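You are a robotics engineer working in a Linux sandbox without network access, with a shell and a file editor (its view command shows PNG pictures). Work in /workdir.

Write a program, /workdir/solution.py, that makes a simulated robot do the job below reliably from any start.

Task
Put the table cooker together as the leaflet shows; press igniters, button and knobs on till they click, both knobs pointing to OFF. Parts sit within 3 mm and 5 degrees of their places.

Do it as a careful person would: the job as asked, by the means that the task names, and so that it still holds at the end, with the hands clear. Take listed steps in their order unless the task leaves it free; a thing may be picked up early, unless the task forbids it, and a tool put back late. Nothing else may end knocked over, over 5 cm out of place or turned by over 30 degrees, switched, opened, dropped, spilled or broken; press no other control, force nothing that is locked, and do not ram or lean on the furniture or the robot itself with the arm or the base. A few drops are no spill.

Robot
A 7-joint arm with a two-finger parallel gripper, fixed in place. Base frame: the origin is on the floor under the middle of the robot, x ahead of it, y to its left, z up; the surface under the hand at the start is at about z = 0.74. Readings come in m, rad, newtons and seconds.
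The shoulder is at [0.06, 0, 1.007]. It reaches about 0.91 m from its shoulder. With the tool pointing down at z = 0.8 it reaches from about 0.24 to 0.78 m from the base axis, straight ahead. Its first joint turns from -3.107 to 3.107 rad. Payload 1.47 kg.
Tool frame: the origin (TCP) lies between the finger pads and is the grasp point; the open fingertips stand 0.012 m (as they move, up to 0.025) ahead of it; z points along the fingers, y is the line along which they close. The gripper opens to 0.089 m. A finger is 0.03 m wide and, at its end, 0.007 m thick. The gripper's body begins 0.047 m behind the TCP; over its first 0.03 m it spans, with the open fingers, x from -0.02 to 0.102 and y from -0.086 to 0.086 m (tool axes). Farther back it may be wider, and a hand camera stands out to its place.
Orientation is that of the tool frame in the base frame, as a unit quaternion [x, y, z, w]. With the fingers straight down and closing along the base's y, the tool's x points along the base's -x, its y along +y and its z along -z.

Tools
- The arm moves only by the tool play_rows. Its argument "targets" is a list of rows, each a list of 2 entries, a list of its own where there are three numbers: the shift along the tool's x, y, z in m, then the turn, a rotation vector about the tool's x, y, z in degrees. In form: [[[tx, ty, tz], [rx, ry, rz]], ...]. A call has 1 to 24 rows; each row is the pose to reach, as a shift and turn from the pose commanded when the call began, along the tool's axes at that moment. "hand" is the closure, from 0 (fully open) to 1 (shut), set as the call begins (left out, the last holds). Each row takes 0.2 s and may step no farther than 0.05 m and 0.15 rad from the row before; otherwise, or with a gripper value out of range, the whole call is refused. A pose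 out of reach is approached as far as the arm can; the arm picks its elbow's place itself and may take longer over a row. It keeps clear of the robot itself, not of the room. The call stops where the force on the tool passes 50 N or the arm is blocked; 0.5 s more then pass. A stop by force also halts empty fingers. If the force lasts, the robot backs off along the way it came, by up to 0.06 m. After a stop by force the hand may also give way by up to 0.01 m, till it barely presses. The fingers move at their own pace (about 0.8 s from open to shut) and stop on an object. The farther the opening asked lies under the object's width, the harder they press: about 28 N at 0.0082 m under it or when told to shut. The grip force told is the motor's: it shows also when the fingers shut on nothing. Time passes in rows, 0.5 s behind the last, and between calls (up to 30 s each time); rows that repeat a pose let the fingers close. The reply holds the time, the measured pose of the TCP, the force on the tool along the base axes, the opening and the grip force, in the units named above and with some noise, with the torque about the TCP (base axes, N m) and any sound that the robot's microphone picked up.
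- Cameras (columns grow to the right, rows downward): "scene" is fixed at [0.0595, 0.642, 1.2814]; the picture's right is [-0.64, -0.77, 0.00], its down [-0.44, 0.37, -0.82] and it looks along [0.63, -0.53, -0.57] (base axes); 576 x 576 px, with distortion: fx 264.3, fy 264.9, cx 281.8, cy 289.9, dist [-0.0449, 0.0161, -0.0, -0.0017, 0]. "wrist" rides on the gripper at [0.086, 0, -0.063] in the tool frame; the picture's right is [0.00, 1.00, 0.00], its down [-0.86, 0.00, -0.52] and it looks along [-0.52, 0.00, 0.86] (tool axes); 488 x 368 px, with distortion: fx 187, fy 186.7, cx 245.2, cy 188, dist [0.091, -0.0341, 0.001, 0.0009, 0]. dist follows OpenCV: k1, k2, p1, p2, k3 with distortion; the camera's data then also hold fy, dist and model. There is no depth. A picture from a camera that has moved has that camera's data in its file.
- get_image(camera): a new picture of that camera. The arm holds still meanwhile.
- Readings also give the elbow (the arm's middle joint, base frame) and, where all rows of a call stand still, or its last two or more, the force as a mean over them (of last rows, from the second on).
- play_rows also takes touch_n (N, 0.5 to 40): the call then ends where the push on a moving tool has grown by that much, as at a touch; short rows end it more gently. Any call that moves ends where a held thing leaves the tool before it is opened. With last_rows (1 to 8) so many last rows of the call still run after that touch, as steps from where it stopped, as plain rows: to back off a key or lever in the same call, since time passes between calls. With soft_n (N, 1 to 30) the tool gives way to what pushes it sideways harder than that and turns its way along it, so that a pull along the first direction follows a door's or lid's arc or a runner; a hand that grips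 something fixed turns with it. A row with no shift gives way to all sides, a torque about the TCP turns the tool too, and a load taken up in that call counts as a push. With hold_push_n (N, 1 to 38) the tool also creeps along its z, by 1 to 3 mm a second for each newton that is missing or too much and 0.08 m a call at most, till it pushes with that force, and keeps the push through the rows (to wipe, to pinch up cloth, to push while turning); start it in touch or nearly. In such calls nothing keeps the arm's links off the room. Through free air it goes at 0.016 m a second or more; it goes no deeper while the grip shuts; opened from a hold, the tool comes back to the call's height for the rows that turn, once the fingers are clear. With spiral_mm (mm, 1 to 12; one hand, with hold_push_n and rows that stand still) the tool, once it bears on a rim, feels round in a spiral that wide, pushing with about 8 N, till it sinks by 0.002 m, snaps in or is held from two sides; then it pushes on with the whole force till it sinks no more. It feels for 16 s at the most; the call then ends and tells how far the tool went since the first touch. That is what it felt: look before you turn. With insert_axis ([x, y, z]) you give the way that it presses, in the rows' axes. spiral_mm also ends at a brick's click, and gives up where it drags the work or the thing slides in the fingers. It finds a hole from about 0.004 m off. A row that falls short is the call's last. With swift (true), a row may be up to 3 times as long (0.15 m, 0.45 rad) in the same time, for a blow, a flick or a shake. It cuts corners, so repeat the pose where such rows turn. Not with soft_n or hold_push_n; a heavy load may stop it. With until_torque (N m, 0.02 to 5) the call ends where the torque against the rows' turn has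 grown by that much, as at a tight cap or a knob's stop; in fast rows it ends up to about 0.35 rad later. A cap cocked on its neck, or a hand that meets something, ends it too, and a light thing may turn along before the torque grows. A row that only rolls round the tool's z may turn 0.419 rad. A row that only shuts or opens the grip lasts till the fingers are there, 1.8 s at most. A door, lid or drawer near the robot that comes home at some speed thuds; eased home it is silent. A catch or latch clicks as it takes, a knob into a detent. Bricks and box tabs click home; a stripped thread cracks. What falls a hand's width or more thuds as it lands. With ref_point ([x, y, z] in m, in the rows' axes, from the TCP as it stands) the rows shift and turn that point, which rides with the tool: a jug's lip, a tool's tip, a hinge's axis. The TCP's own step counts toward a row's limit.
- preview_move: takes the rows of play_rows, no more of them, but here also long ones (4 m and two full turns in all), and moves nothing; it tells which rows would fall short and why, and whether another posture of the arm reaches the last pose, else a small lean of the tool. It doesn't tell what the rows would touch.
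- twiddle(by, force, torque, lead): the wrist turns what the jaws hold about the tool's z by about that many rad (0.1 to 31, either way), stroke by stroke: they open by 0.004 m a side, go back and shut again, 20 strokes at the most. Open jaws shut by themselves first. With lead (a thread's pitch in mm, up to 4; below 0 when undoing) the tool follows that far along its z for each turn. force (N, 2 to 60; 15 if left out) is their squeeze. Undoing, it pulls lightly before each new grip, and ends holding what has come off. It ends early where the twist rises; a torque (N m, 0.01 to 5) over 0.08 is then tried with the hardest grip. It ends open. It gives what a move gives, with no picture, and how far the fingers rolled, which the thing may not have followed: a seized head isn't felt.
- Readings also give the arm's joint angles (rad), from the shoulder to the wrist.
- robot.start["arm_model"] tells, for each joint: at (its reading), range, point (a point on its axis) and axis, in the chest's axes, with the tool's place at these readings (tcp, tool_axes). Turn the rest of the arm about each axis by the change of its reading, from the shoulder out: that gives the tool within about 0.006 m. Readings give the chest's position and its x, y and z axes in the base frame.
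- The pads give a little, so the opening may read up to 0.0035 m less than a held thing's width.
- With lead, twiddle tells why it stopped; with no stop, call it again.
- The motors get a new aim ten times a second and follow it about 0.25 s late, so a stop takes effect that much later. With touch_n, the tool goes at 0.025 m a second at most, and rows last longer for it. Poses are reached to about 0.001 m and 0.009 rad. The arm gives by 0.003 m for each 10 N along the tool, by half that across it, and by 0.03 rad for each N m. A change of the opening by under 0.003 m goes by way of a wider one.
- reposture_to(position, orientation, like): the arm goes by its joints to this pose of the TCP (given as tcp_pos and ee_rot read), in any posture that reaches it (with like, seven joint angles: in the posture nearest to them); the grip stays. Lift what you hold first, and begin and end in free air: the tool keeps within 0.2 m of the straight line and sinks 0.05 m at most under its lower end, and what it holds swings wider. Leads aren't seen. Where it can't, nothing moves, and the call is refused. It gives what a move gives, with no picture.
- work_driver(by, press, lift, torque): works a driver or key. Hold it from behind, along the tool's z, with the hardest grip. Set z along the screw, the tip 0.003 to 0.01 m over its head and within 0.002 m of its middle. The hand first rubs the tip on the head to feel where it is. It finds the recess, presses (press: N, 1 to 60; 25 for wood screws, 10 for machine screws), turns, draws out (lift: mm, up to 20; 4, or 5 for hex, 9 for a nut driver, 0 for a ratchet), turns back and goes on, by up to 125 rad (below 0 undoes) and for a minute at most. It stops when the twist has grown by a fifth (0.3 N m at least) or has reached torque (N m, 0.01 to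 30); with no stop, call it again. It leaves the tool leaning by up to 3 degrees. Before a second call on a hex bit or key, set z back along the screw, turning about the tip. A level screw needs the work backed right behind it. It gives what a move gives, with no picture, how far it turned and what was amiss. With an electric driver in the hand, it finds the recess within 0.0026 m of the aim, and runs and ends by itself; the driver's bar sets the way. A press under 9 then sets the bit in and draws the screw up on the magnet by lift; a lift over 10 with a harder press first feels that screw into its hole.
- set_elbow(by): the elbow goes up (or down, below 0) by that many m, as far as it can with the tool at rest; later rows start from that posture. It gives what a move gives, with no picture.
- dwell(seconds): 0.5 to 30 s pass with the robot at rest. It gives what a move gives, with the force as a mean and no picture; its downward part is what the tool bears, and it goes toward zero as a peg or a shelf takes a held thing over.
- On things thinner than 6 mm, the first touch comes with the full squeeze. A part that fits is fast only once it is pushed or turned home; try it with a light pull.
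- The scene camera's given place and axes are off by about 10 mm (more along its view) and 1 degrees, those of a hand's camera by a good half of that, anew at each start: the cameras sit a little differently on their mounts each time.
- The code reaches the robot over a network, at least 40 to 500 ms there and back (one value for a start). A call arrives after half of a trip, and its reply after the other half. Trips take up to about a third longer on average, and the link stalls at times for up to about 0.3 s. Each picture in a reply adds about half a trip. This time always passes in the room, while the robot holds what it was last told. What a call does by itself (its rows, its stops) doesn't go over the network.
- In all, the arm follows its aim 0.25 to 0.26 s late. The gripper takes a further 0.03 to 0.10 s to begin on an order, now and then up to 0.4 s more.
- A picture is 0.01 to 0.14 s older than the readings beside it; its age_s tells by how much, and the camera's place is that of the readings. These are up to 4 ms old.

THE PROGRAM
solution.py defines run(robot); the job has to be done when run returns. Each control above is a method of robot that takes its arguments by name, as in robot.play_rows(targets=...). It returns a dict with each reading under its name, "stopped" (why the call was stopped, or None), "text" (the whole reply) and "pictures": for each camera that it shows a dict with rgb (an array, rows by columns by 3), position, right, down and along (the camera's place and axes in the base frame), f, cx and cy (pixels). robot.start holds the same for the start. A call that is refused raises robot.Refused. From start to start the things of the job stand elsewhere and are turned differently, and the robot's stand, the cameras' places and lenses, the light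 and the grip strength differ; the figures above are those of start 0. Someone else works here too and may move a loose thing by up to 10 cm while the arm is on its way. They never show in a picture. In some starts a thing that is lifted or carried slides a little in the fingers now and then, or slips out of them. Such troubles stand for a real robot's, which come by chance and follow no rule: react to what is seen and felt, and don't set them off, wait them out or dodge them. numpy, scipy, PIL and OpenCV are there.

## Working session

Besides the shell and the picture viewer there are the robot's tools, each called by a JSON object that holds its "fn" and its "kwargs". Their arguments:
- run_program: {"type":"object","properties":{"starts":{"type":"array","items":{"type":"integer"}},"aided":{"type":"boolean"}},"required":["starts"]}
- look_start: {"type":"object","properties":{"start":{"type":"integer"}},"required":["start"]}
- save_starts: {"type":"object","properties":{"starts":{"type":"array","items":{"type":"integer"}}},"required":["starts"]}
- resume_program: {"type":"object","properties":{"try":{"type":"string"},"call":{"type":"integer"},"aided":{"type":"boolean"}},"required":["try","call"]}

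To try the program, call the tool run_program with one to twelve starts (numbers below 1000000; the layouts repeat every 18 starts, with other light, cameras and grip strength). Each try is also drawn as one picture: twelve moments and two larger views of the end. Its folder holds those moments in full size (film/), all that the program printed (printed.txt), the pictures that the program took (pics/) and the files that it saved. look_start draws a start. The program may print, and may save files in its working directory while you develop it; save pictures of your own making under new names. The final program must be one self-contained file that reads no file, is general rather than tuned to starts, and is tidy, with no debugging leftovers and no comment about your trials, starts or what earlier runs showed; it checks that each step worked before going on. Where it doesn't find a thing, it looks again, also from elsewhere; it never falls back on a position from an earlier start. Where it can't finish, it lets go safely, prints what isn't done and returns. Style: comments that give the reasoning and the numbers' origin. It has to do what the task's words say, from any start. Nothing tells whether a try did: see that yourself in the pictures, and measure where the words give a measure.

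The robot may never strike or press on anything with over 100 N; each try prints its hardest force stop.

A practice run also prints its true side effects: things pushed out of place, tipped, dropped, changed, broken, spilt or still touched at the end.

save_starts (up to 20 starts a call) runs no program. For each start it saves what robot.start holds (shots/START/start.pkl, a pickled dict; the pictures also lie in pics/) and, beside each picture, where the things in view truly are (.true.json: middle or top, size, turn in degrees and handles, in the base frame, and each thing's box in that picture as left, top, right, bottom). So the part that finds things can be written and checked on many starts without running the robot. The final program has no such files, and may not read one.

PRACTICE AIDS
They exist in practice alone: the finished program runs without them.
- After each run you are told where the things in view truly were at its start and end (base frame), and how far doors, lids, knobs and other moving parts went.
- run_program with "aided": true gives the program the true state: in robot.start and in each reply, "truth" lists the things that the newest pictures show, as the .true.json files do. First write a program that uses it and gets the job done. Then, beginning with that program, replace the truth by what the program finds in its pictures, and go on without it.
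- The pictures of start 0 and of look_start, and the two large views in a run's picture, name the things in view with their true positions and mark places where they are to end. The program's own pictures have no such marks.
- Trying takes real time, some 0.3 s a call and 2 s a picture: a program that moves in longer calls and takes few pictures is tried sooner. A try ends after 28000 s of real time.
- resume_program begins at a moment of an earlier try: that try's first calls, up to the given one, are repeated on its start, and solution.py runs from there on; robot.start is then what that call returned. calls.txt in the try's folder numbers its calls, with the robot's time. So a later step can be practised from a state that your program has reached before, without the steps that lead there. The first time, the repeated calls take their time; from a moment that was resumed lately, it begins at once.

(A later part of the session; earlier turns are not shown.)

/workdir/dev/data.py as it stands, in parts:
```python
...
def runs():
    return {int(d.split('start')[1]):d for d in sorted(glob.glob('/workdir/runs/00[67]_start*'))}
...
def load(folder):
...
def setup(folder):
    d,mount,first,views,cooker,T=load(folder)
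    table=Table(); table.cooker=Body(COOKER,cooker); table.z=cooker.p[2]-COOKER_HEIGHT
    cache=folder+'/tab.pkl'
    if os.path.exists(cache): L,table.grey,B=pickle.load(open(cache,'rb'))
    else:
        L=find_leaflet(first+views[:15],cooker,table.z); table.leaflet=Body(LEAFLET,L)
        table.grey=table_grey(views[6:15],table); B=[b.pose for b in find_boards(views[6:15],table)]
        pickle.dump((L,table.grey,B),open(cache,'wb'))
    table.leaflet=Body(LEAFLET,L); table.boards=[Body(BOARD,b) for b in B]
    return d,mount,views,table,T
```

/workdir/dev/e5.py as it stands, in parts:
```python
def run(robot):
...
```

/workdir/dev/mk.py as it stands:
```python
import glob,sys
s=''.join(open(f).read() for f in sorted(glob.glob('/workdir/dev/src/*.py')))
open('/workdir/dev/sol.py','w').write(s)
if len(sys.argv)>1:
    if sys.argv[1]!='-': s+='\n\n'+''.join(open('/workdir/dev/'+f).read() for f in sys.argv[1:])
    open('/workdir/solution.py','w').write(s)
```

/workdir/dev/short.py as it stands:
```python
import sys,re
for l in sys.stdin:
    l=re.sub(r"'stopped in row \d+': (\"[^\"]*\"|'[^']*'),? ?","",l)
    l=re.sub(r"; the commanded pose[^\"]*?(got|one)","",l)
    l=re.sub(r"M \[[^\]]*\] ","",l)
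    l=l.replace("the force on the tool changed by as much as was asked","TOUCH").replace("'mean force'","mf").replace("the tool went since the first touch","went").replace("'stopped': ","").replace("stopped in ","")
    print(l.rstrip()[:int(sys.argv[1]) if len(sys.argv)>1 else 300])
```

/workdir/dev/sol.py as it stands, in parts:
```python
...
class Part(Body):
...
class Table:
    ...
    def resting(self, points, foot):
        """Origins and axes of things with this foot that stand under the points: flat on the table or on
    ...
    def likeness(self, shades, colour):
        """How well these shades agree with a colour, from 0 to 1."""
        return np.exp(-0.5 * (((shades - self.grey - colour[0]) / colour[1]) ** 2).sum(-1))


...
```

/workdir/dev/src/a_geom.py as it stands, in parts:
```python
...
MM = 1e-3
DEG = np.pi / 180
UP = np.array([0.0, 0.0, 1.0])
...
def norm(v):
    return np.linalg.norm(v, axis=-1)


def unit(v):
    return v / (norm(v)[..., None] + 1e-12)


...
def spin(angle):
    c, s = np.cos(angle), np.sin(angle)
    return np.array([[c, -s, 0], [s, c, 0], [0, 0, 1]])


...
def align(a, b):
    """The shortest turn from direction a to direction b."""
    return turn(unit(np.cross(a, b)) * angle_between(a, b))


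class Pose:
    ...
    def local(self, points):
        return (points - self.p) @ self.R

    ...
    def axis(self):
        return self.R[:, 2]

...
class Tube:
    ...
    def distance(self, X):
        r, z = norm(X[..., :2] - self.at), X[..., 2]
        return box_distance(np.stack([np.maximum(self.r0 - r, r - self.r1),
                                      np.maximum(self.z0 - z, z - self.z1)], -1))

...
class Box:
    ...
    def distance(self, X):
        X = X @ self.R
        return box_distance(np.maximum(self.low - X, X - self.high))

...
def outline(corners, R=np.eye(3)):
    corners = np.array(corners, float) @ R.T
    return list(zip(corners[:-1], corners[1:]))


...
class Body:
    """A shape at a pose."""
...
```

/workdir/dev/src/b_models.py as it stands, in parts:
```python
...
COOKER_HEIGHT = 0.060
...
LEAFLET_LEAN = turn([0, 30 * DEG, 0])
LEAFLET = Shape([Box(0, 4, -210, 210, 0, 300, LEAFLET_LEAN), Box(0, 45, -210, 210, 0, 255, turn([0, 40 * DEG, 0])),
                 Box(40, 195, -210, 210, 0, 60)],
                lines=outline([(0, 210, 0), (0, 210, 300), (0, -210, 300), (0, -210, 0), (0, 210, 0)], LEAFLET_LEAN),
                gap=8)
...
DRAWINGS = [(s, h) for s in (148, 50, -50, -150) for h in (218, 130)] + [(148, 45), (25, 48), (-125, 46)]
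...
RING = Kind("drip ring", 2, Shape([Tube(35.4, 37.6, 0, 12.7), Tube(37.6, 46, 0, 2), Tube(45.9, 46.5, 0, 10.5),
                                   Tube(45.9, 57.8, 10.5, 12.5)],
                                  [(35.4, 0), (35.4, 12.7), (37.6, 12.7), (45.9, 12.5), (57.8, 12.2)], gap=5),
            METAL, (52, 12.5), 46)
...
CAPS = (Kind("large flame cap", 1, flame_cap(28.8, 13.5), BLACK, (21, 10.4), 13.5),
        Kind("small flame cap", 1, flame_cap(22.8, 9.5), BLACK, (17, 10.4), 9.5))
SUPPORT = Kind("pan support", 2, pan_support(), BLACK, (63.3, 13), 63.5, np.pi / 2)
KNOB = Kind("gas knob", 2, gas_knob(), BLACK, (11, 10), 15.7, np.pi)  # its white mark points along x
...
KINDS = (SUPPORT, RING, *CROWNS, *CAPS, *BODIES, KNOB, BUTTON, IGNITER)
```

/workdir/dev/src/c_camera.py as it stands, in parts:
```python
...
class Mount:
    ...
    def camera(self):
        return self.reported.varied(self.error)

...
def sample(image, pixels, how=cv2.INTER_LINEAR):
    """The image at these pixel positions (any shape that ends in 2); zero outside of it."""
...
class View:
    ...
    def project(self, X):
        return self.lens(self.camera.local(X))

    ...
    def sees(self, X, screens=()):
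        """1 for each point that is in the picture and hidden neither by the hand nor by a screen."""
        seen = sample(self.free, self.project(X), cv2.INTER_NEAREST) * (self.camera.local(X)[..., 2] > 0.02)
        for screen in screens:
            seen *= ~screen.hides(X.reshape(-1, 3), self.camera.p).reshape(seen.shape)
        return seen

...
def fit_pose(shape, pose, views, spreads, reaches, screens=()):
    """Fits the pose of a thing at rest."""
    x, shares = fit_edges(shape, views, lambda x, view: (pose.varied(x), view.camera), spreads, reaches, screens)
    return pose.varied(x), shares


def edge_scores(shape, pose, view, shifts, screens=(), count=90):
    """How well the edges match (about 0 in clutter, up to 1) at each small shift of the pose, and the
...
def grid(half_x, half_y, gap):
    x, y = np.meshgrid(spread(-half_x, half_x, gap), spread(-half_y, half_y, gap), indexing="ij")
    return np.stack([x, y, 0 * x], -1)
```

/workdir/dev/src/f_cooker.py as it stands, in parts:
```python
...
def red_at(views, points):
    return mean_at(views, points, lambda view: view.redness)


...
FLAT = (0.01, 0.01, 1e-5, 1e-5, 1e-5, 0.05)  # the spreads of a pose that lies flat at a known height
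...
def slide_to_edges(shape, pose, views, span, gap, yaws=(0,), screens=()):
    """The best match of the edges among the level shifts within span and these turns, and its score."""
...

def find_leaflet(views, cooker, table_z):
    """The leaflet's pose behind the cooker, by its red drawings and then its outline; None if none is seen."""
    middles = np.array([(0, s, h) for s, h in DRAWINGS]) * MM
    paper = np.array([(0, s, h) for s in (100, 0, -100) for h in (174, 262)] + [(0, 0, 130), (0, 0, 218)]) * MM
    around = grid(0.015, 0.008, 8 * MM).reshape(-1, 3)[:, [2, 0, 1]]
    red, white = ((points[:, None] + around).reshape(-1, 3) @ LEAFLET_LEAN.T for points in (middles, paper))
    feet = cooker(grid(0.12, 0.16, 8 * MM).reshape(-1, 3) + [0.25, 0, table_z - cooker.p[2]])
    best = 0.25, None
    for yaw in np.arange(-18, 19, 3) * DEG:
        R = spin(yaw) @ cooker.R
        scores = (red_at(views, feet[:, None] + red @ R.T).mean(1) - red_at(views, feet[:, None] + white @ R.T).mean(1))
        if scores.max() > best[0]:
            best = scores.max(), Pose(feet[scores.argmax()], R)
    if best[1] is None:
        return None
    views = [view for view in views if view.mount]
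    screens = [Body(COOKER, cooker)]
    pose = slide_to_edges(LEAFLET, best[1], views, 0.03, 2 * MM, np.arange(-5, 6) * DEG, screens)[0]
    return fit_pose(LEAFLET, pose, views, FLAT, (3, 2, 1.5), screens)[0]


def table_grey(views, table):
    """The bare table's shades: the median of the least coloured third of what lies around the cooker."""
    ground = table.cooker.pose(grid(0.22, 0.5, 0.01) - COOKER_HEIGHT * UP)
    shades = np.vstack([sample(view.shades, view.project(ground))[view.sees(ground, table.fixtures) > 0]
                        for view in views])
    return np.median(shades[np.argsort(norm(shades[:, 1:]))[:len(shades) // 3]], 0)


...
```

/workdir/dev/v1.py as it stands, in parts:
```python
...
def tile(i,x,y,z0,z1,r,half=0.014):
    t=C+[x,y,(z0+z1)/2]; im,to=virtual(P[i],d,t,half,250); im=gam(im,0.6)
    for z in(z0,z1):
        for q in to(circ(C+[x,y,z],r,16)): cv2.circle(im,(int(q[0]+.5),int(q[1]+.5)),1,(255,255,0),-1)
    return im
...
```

```bash
cd /workdir/dev; python3 - <<'EOF'
s=open('src/f_cooker.py').read()
i=s.index('def find_leaflet'); j=s.index('def table_grey')
s=s[:i]+'''def spot_leaflet(views, cooker):
    """The leaflet's rough pose behind the cooker, by its red drawings and the paper between them, or None."""
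    paper = [(s, h) for s in (100, 0, -100) for h in (174, 262)] + [(0, 130), (0, 218)]
    red, white = (np.array([(0, s + aside, h) for s, h in spots for aside in (-12, 12)]) @ LEAFLET_LEAN.T * MM
                  for spots in (DRAWINGS, paper))
    feet, best = cooker(grid(0.11, 0.16, 0.01).reshape(-1, 1, 3) + [0.24, 0, -COOKER_HEIGHT]), (0.25, None)
    for yaw in np.arange(-18, 19, 3) * DEG:
        R = spin(yaw) @ cooker.R
        scores = red_at(views, feet + red @ R.T).mean(1) - red_at(views, feet + white @ R.T).mean(1)
        if scores.max() > best[0]:
            best = scores.max(), Pose(feet[scores.argmax(), 0], R)
    return best[1]


def fit_leaflet(views, table):
    screens, yaws = [table.cooker], np.arange(-5, 6) * DEG
    pose = slide_to_edges(LEAFLET, table.leaflet.pose, views, 0.03, 2 * MM, yaws, screens)[0]
    table.leaflet.pose = fit_pose(LEAFLET, pose, views, FLAT, (3, 2, 1.5), screens)[0]


'''+s[j:]
open('src/f_cooker.py','w').write(s)
s=open('data.py').read()
s=s.replace("L=find_leaflet(first+views[:15],cooker,table.z); table.leaflet=Body(LEAFLET,L)","table.leaflet=Body(LEAFLET,spot_leaflet(first+views[:6],cooker)); fit_leaflet(views[:15],table); L=table.leaflet.pose")
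open('data.py','w').write(s)
EOF
cat > src/g_parts.py <<'EOF'


# ------------------------------------------------------------ finding the parts

def best_views(views, point, screens, count):
    """The views that show the point nearest and most from above."""
    def merit(view):
        way = view.camera.p - point
        return view.sees(point + grid(0.012, 0.012, 0.024), screens).mean() * unit(way)[2] / norm(way)
    merits = np.array([merit(view) for view in views])
    return [views[i] for i in np.argsort(-merits)[:count] if merits[i] > 0.45 * merits.max()]


def colour_match(kind, pose, views, table, screens):
    """How much of the part's face has the right colour, from 0 to 1; highlights may spoil half of it."""
    face = pose(kind.face)
    shades = np.vstack([sample(view.shades, view.project(face))[view.sees(face, screens) > 0] for view in views])
    return np.percentile(table.likeness(shades, kind.colour), 65) if len(shades) else 0.0


def edge_map(kind, points, tiles, table):
    """For each point, how well the edges fit a part of this kind that stands there; and that part's
    origin and axis.  Points of one tile with nearly the same axis share one outline."""
    origins, axes = table.resting(points, kind.foot)
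    scores = np.zeros(len(points))
    for members, views in tiles:
        keys = np.round(axes[members, :2] / 0.09) @ [1, 100]
        for group in (members[keys == key] for key in np.unique(keys)):
            pose = Pose(origins[group].mean(0), align(UP, axes[group].mean(0)))
            match, seen = np.sum([edge_scores(kind.round_shape, pose, view, origins[group] - pose.p, (), 60)
                                  for view in views], 0)
            scores[group] = match / (seen + 0.4)
    return scores, origins, axes


def fit_part(kind, pose, views, table, screens):
    """Refines a part's pose.  Returns it with the share of its edges that the pictures confirm."""
    if kind.period:
        yaws = np.arange(0, kind.period, 4 * DEG if kind is SUPPORT else 12 * DEG)
        pose = slide_to_edges(kind.shape, pose, views, 2 * MM, MM, yaws, screens)[0]
    sway = min(0.12, 3 * MM / kind.foot) if kind.foot > 6 * MM else 0.01
    spreads = [0.004, 0.004, 0.002, sway, sway, 0.1 if kind.period else 1e-5]
    pose, shares = fit_pose(kind.shape, pose, views, spreads, (3, 2, 1.5, 1), screens)
    return pose, shares[:, 0] @ shares[:, 1] / (shares[:, 1].sum() + 0.2)


def sightings(kinds, views, table, area, screens):
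    """Likely places of parts of these kinds on the area's grid, as (score, part), the best first."""
    points = area.reshape(-1, 3)
    open_ground = np.flatnonzero(np.all([body.shape.distance(body.pose.local(points)) > 0.003 for body in screens], 0))
    keys = np.floor(points[open_ground, :2] / 0.06) @ [1, 100]
    tiles = [open_ground[keys == key] for key in np.unique(keys)]
    tiles = [(members, best_views(views, points[members].mean(0), screens, 3)) for members in tiles]
    found = []
    for kind in kinds:
        scores, origins, axes = edge_map(kind, points, [tile for tile in tiles if tile[1]], table)
        peaks = np.flatnonzero((scores == ndimage.maximum_filter(scores.reshape(area.shape[:2]), 9).ravel()) & (scores > 0.1))
        hopefuls = []
        for i in peaks[np.argsort(-scores[peaks])[:60]]:
            pose, near = Pose(origins[i], align(UP, axes[i])), best_views(views, points[i], screens, 4)
            if near:
                hopefuls.append((scores[i] * colour_match(kind, pose, near, table, screens) ** 0.5, pose, near))
        for first, pose, near in sorted(hopefuls, key=lambda hopeful: -hopeful[0])[:kind.count + 4]:
            pose, share = fit_part(kind, pose, near, table, screens)
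            part = Part(kind, pose)
            part.debug = first, share, colour_match(kind, pose, near, table, screens)
            found.append((share * part.debug[2] ** 0.5, part))
    return sorted(found, key=lambda sighting: -sighting[0])
EOF
cat > t6.py <<'EOF'
from data import *
import sys
from multiprocessing import Pool
def one(sf):
    s,f=sf; d,mount,views,table,T=setup(f); t=time.time()
    area=table.cooker.pose(grid(0.3,0.54,2*MM)+[0.06,0,-0.045])
    F=sightings(KINDS,views[:15],table,area,table.fixtures)
    rows=[]
    for sc,p in F:
        mid=p.pose(p.shape.height/2*UP)
        tt=[x for x in T if x['name']==p.kind.name and norm(mid-x['centre'])<0.008]
        inside=[x['name'] for x in T if 'board' not in x['name'] and 'cooker' not in x['name'] and norm((mid-x['centre'])[:2])<x['size'][0]/2+0.005]
        rows.append((s,p.kind.name,bool(tt),sc,*p.debug,np.round((mid-tt[0]['centre'])/MM,1) if tt else np.round(table.cooker.pose.local(mid)[:2]/MM),round(p.pose.tilt/DEG),tt[0]['tilt'] if tt else inside))
    missed=[(x['name'],x['tilt'],x['centre']) for x in T if x['name'] in [k.name for k in KINDS] and not any(p.kind.name==x['name'] and norm(p.pose(p.shape.height/2*UP)-x['centre'])<0.008 for _,p in F)]
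    print(s,round(time.time()-t),'missed',missed,flush=True); return rows
if __name__=='__main__':
    cv2.setNumThreads(1)
    R=sum(Pool(2).map(one,[x for x in runs().items() if x[0]!=11],1),[])
    pickle.dump(R,open('t6.pkl','wb'))
    for k in KINDS:
        g=[r for r in R if r[1]==k.name and r[2]]; b=[r for r in R if r[1]==k.name and not r[2]]; b2=[r for r in b if not r[9]]
        print(k.name,'true',np.round(sorted(r[3] for r in g)[:4],2),round(np.median([r[3] for r in g]),2),'false',np.round(sorted(r[3] for r in b)[-3:],2),'free false',np.round(sorted(r[3] for r in b2)[-3:],2),'err',np.round(np.mean([r[7] for r in g],0),1),np.abs([r[7] for r in g]).max(0),'tilt',max(abs(r[8]-r[9]) for r in g))
EOF
python3 mk.py; OMP_NUM_THREADS=1 OPENBLAS_NUM_THREADS=1 python3 t6.py
```

```text
3 104 missed []
0 105 missed []
12 103 missed []
1 108 missed []
13 106 missed []
14 108 missed []
2 100 missed []
4 103 missed []
5 101 missed []
6 102 missed []
Still running in the background as job /tmp/bash_jobs.1000/8c3c71a5dc21 (pid 2259).
```

```bash
J=/tmp/bash_jobs.1000/8c3c71a5dc21; for i in $(seq 1 100); do [ -f $J/rc ] && break; sleep 3; done; cat $J/rc; cat $J/stdout; tail -5 $J/stderr
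```

```text
0
3 104 missed []
0 105 missed []
12 103 missed []
1 108 missed []
13 106 missed []
14 108 missed []
2 100 missed []
4 103 missed []
5 101 missed []
6 102 missed []
7 107 missed []
8 106 missed []
9 92 missed []
pan support true [0.39 0.5  0.51 0.57] 0.67 false [0.08 0.09 0.1 ] free false [0.05 0.05 0.06] err [ 0.   0.  -0.1] [1.3 0.6 1.9] tilt 2
drip ring true [0.36 0.41 0.44 0.46] 0.56 false [0.18 0.19 0.22] free false [0.09 0.1  0.12] err [-0.   0.2  0.2] [0.9 1.2 5.1] tilt 7
large flame crown true [0.35 0.39 0.49 0.49] 0.5 false [0.28 0.29 0.34] free false [] err [ 0.1  0.1 -0.8] [0.9 1.  3. ] tilt 4
small flame crown true [0.35 0.41 0.54 0.55] 0.63 false [0.27 0.28 0.28] free false [0.1] err [-0.1  0.3 -1. ] [0.8 1.3 6.3] tilt 19
large flame cap true [0.6  0.63 0.64 0.72] 0.76 false [0.34 0.36 0.43] free false [0.18 0.18 0.21] err [-0.   0.1 -1. ] [0.8 0.7 1.8] tilt 2
small flame cap true [0.67 0.67 0.68 0.7 ] 0.75 false [0.32 0.35 0.39] free false [0.31 0.32 0.35] err [ 0.1  0.2 -1.4] [0.6 1.  2.4] tilt 3
large burner body true [0.53 0.55 0.59 0.59] 0.6 false [0.38 0.4  0.46] free false [0.12 0.15 0.36] err [-0.  -0.   0.5] [1.1 1.  1.1] tilt 3
small burner body true [0.41 0.51 0.51 0.54] 0.65 false [0.38 0.38 0.46] free false [0.3  0.3  0.46] err [-0.   0.4 -0.3] [0.8 1.8 5. ] tilt 5
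gas knob true [0.34 0.41 0.42 0.43] 0.57 false [0.23 0.23 0.34] free false [0.2] err [ 0.1 -0.1 -0. ] [2.1 1.7 1. ] tilt 8
spark button true [0.58 0.66 0.69 0.71] 0.76 false [0.08 0.09 0.12] free false [0.03 0.03 0.04] err [0.1 0.3 0.4] [1.9 1.4 1. ] tilt 4
igniter true [0.37 0.38 0.4  0.45] 0.6 false [0.38 0.38 0.42] free false [0.25 0.28 0.3 ] err [-0.  -0.3  0.6] [1.5 3.4 4.5] tilt 88
```

```bash
cd /workdir/dev; python3 - <<'EOF'
import pickle,numpy as np
R=pickle.load(open('t6.pkl','rb'))
f=lambda r:print(r[0],r[1],np.round(r[3:7],2),r[7],r[8],r[9])
print('free false'); [f(r) for r in R if not r[2] and not r[9] and r[3]>0.24]
print('weak true'); [f(r) for r in R if r[2] and (r[3]<0.42 or abs(r[8]-r[9])>5)]
print('inside false'); [f(r) for r in R if not r[2] and r[9] and r[3]>0.37]
EOF
cat > t7.py <<'EOF'
from data import *
import cProfile,pstats
d,mount,views,table,T=setup(runs()[0]); area=table.cooker.pose(grid(0.3,0.54,2*MM)+[0.06,0,-0.045])
cProfile.run("sightings((RING,KNOB,CAPS[0]),views[:15],table,area,table.fixtures)",'/tmp/p')
pstats.Stats('/tmp/p').sort_stats('cumtime').print_stats(14)
EOF
python3 t7.py | grep -v '^$' | cut -c1-130 | tail -15
```

```text
free false
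0 small burner body [0.46 0.24 0.48 0.95] [236. 368.] 2 []
0 large burner body [0.36 0.2  0.37 0.99] [236. 371.] 3 []
0 small flame cap [0.3  0.25 0.46 0.43] [  -9. -182.] 42 []
0 igniter [0.28 0.24 0.29 0.94] [ -87. -534.] 0 []
3 small flame cap [0.35 0.31 0.46 0.58] [ 50. 183.] 47 []
3 small flame cap [0.31 0.31 0.42 0.54] [ 35. 182.] 45 []
1 small flame cap [0.25 0.29 0.3  0.71] [ 36. 181.] 36 []
12 small burner body [0.3  0.2  0.3  0.98] [282. 423.] 1 []
12 small flame cap [0.25 0.23 0.28 0.78] [-238.  293.] 2 []
14 small flame cap [0.27 0.44 0.29 0.89] [ 59. 181.] 42 []
2 small flame cap [0.28 0.32 0.34 0.7 ] [ 80. 180.] 35 []
4 small flame cap [0.26 0.32 0.28 0.82] [ 27. 182.] 37 []
7 small flame cap [0.32 0.32 0.35 0.81] [ 53. 182.] 36 []
7 small flame cap [0.31 0.32 0.34 0.83] [ 38. 182.] 37 []
7 small burner body [0.3  0.18 0.31 0.95] [288. 412.] 4 []
7 small flame cap [0.27 0.33 0.29 0.87] [ 26. 182.] 39 []
8 small flame cap [0.26 0.41 0.27 0.89] [ 45. 180.] 42 []
8 igniter [0.25 0.24 0.26 0.92] [ 210. -206.] 0 []
9 igniter [0.3  0.3  0.36 0.71] [-124. -511.] 0 []
weak true
3 small flame crown [0.35 0.43 0.4  0.78] [0.1 0.9 0.1] 1 0
1 gas knob [0.41 0.55 0.45 0.81] [ 0.6 -0.5 -0.2] 26 28
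1 large flame crown [0.39 0.33 0.67 0.33] [-0.  -0.1 -3. ] 2 0
1 igniter [0.38 0.34 0.39 0.92] [-1.5 -3.4 -1.8] 0 0
12 gas knob [0.55 0.51 0.64 0.75] [-0.3 -1.1 -0. ] 8 0
12 small flame crown [0.41 0.4  0.46 0.79] [ 0.1  0.5 -6.3] 2 21
12 small burner body [0.41 0.4  0.42 0.95] [ 0.7  1.8 -5. ] 5 0
12 drip ring [0.36 0.5  0.41 0.75] [ 0.7 -0.9 -5.1] 2 9
14 igniter [0.37 0.23 0.41 0.84] [0.3 0.1 1.1] 0 0
14 large flame crown [0.35 0.35 0.61 0.34] [-0.1  0.5 -2.2] 4 0
4 drip ring [0.41 0.33 0.63 0.42] [0.1 0.3 1.3] 7 7
5 small flame crown [0.57 0.47 0.59 0.96] [ 0.2  1.3 -0.3] 8 0
6 igniter [0.58 0.43 0.61 0.91] [-0.2 -1.7  4.5] 0 88
6 gas knob [0.42 0.51 0.47 0.79] [ 0.2 -0.2  0.1] 1 0
6 igniter [0.4  0.32 0.5  0.63] [0.1 0.  0.7] 0 0
7 pan support [0.39 0.51 0.44 0.8 ] [-0.2  0.4  1.5] 3 5
7 gas knob [0.34 0.59 0.36 0.9 ] [ 2.1  1.7 -0.1] 14 18
inside false
1 large burner body [0.4  0.42 0.42 0.93] [ 239. -252.] 6 ['small burner body']
1 small burner body [0.38 0.5  0.4  0.92] [ 54. 245.] 1 ['large burner body']
1 igniter [0.38 0.21 0.38 0.99] [ 180. -421.] 0 ['drip ring']
13 igniter [0.38 0.29 0.4  0.94] [ 215. -447.] 0 ['drip ring']
14 large burner body [0.46 0.38 0.5  0.87] [ 240. -309.] 5 ['small burner body']
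2 small flame cap [0.39 0.33 0.41 0.91] [  3. 266.] 10 ['large flame cap']
4 large flame cap [0.43 0.42 0.49 0.77] [199. 357.] 3 ['drip ring']
6 large burner body [0.38 0.42 0.39 0.96] [ 303. -242.] 3 ['small burner body']
8 igniter [0.42 0.2  0.44 0.93] [ 141. -332.] 0 ['drip ring']
9 small burner body [0.38 0.46 0.4  0.91] [ 51. 284.] 2 ['large burner body']
   ncalls  tottime  percall  cumtime  percall filename:lineno(function)
        1    0.000    0.000   41.851   41.851 {built-in method builtins.exec}
        1    0.001    0.001   41.851   41.851 <string>:1(<module>)
        1    0.067    0.067   41.850   41.850 /workdir/dev/sol.py:1062(sightings)
    16024    0.469    0.000   18.343    0.001 /workdir/dev/sol.py:211(hides)
     2980    1.501    0.001   17.371    0.006 /workdir/dev/sol.py:614(edge_scores)
        3    0.398    0.133   16.818    5.606 /workdir/dev/sol.py:1036(edge_map)
      342    0.036    0.000   16.603    0.049 /workdir/dev/sol.py:1020(best_views)
     5130    0.134    0.000   16.548    0.003 /workdir/dev/sol.py:1022(merit)
    12764    0.058    0.000   15.864    0.001 /workdir/dev/sol.py:256(hides)
     5617    0.335    0.000   15.375    0.003 /workdir/dev/sol.py:472(sees)
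    50474    3.687    0.000   11.713    0.000 /workdir/dev/sol.py:135(hides)
     3260    0.585    0.000    6.542    0.002 /workdir/dev/sol.py:230(edges)
   471820    6.453    0.000    6.453    0.000 {method 'reduce' of 'numpy.ufunc' objects}
       17    0.001    0.000    5.793    0.341 /workdir/dev/sol.py:1051(fit_part)
```

```bash
cd /workdir; grep -ho "the commanded pose[^\"']*" runs/00[345]*/printed.txt | sort | uniq -c | head; grep -h "the commanded pose" runs/004*/printed.txt | head -2 | cut -c1-700; echo; python3 dev/short.py 200 < runs/004_start10/printed.txt | head -40
```

```text
     26 the commanded pose is now the measured one
     16 the commanded pose now lies on the row
 touch t 32.5 p [0.44, 0.1193, 0.8263] err [-0.9 -0.5  9.5] [0.1 0.2 0. ] F [1.1, -0.1, 1.4] M [0.02, 0.02, 0.01] w 0.0105 28.0 {'stopped': "stopped in row 5: the force on the tool changed by as much as was asked; the commanded pose now lies on the row's line, as far along as the tool got", 'stopped in row 5': "the force on the tool changed by as much as was asked; the commanded pose now lies on the row's line, as far along as the tool got"}
 spiral t 40.2 p [0.4404, 0.1191, 0.8172] err [ 0.4 -0.2 -9.1] [ 0.1 -1.9 -1.1] F [-0.5, 0.5, 2.4] M [0.01, 0.0, -0.01] w 0.0105 28.0 {'stopped': 'stopped in row 4: it sank and bears again, or is held from two sides; the commanded pose is now the measured one', 'mean force': [-3.09, -0.44, 8.21], 'the tool went since the first touch': [-0.0008, -0.0002, -0.001], 'stopped in row 4': 'it sank and bears again, or is held from two sides; the commanded pose is now the measured one'}

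ign hover t 11.4 p [0.3579, 0.2429, 0.81] err [1.3 0.1 0.2] [0.1 0.1 0. ] F [-0.5, 0.3, -0.3] w 0.0259 0.1 {}
 settle t 12.4 p [0.3563, 0.2423, 0.8097] err [-0.3 -0.5 -0.1] [0.2 0.1 0. ] F [0.3, -0.1, 0.4] w 0.0259 0.1 {}
 settle t 13.3 p [0.3574, 0.243, 0.8098] err [ 0.8  0.2 -0. ] [-0.3 -0.2 -0.2] F [0.6, -0.2, -0.7] w 0.0259 0.0 {}
 settle t 14.3 p [0.3561, 0.2423, 0.8098] err [-0.5 -0.5 -0. ] [0.2 0.1 0. ] F [0.5, 0.6, 1.4] w 0.0259 0.0 {}
 down t 16.6 p [0.3566, 0.2422, 0.7802] err [ 0.  -0.6  0.4] [0.1 0.1 0. ] F [-0.1, 0.4, -0.1] w 0.0259 0.0 {}
 settle t 17.6 p [0.3571, 0.2437, 0.7794] err [ 0.5  0.9 -0.4] [-0.3 -0.2  0. ] F [0.2, -0.1, -0.2] w 0.0259 0.1 {}
 settle t 18.6 p [0.3562, 0.2429, 0.78] err [-0.4  0.1  0.2] [0.2 0.1 0. ] F [0.1, 0.1, 0.4] w 0.0259 0.0 {}
 settle t 19.5 p [0.3568, 0.2422, 0.7802] err [ 0.2 -0.6  0.4] [-0.2 -0.2  0. ] F [0.9, 0.0, -0.2] w 0.0259 0.0 {}
 grip t 20.9 p [0.3569, 0.2423, 0.7799] err [ 0.1  0.1 -0.3] [0. 0. 0.] F [-0.3, 0.7, -0.1] w 0.0105 27.9 {mf: [-0.02, -0.08, 0.16]}
 lift t 23.2 p [0.3559, 0.2439, 0.8908] err [-0.7  1.1  0.8] [ 0.2 -0.  -0.2] F [0.2, -0.5, 0.2] w 0.0105 27.6 {mf: [-0.26, -0.1, 0.51]}
   seat z 0.8198
 over t 27.4 p [0.4416, 0.1199, 0.8307] err [ 0.7  0.1 -0.1] [0.1 0.2 0. ] F [0.2, -0.5, -0.1] w 0.0105 28.1 {}
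 settle t 28.4 p [0.4416, 0.12, 0.8307] err [ 0.7  0.2 -0.1] [0.1 0.2 0. ] F [1.0, 0.8, -1.1] w 0.0105 28.0 {}
 settle t 29.4 p [0.4416, 0.1202, 0.8308] err [ 0.7  0.4 -0. ] [-0.1 -0.6  0. ] F [0.6, 0.2, -0.2] w 0.0105 27.4 {}
 settle t 30.3 p [0.4406, 0.1195, 0.8316] err [-0.3 -0.3  0.8] [0.1 0.2 0. ] F [-0.3, 0.7, 0.3] w 0.0105 27.9 {}
 touch t 32.5 p [0.44, 0.1193, 0.8263] err [-0.9 -0.5  9.5] [0.1 0.2 0. ] F [1.1, -0.1, 1.4] w 0.0105 28.0 {"row 5: TOUCH", }
 spiral t 40.2 p [0.4404, 0.1191, 0.8172] err [ 0.4 -0.2 -9.1] [ 0.1 -1.9 -1.1] F [-0.5, 0.5, 2.4] w 0.0105 28.0 {'row 4: it sank and bears again, or is held from two sides', mf: [-3.09, -0.44, 8.21],
 open t 42.7 p [0.4407, 0.1191, 0.8177] err [0.3 0.  0.5] [-0.1 -0.6 -0. ] F [2.2, 1.6, 2.4] w 0.0195 0.0 {mf: [0.48, -0.05, 0.92]}
 up t 44.0 p [0.4408, 0.1199, 0.869] err [ 0.1  0.8 -1. ] [0.2 0.5 0. ] F [0.6, -0.6, -0.1] w 0.021 0.0 {}
ring hover t 49.8 p [0.6057, -0.3072, 0.8071] err [ 0.1 -0.7 -1.8] [-0.1  0.1  0. ] F [0.4, -0.9, -0.7] w 0.0385 0.0 {}
 settle t 50.8 p [0.6045, -0.3056, 0.8081] err [-1.1  0.9 -0.8] [-0.1  0.   0. ] F [-0.4, -0.3, -0.5] w 0.0385 0.1 {}
 settle t 51.7 p [0.6059, -0.3062, 0.8093] err [0.3 0.3 0.4] [-0.1  0.1  0. ] F [-0.1, -0.2, -0.3] w 0.0385 0.0 {}
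 settle t 52.7 p [0.6057, -0.3073, 0.8094] err [ 0.1 -0.8  0.5] [ 0.2 -0.3  0.1] F [0.1, 0.4, 0.8] w 0.0385 0.0 {}
 down t 55.1 p [0.6057, -0.3061, 0.7783] err [ 0.1  0.4 -0.6] [0.  0.1 0. ] F [0.5, 0.3, 0.6] w 0.0385 0.0 {}
 settle t 56.1 p [0.6046, -0.3067, 0.7782] err [-1.  -0.2 -0.7] [-0.1  0.1  0. ] F [-0.2, -0.6, 0.5] w 0.0385 0.0 {}
 settle t 57.0 p [0.6065, -0.3068, 0.7806] err [ 0.9 -0.3  1.7] [-0.1  0.1  0.1] F [-0.3, 0.4, 0.0] w 0.0385 0.1 {}
 settle t 58.0 p [0.6058, -0.3067, 0.7776] err [ 0.2 -0.2 -1.3] [ 0.1 -0.2 -0.3] F [0.4, -0.2, 0.9] w 0.0385 0.0 {}
 grip t 59.4 p [0.606, -0.3068, 0.7778] err [ 0.2 -0.1  0.2] [-0.1 -0.1  0.1] F [0.1, -0.2, 0.7] w 0.0249 27.7 {mf: [0.07, -0.13, 0.18]}
 lift t 61.7 p [0.6059, -0.3065, 0.89] err [ 0.3 -0.   0. ] [ 0.1 -0.2 -0.2] F [0.1, 0.0, -0.8] w 0.0249 27.2 {mf: [-0.11, 0.04, 0.01]}
   seat z 0.8259
 over t 66.2 p [0.4716, 0.1652, 0.8368] err [ 2.2 -1.3 -1.1] [0.1 0.1 0.2] F [0.1, -0.4, -0.6] w 0.0249 28.0 {}
 settle t 67.2 p [0.4689, 0.1669, 0.838] err [-0.5  0.4  0.1] [ 0.1  0.1 -0.3] F [0.1, 0.2, -0.7] w 0.0249 28.5 {}
 settle t 68.1 p [0.469, 0.167, 0.8377] err [-0.4  0.5 -0.2] [-0.3 -0.1  0.2] F [0.3, 0.9, 0.6] w 0.0249 27.5 {}
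 settle t 69.1 p [0.4687, 0.1651, 0.8373] err [-0.7 -1.4 -0.6] [ 0.2  0.1 -0.3] F [-0.4, 0.6, -0.9] w 0.0249 28.3 {}
 touch t 72.1 p [0.4696, 0.167, 0.8252] err [0.2 0.5 2.3] [-0.2 -0.1  0.3] F [-0.6, -0.5, -0.1] w 0.0249 27.7 {"row 8: TOUCH", }
 open t 73.6 p [0.4697, 0.167, 0.8253] err [0.1 0.  0.1] [0. 0. 0.] F [0.5, -0.7, 0.4] w 0.0359 0.1 {mf: [0.23, -0.03, 0.26]}
 up t 74.9 p [0.4695, 0.1686, 0.8701] err [-0.2  1.6  0.1] [-0. -0. -0.] F [0.1, -0.2, -0.1] w 0.0359 0.1 {}
lbb hover t 80.5 p [0.4475, 0.4206, 0.8145] err [ 0.9 -0.2  0.9] [ 0.3  0.1 -0.3] F [-0.8, 0.0, 0.0] w 0.0579 0.0 {}
 settle t 81.6 p [0.4468, 0.4213, 0.8113] err [ 0.2  0.5 -2.3] [-0.1 -0.1  0.1] F [-0.2, -0.4, 0.3] w 0.0579 0.0 {}
 settle t 82.7 p [0.4463, 0.4213, 0.8143] err [-0.3  0.5  0.7] [-0.1 -0.1  0.1] F [0.1, -0.3, -0.4] w 0.0579 0.1 {}
```

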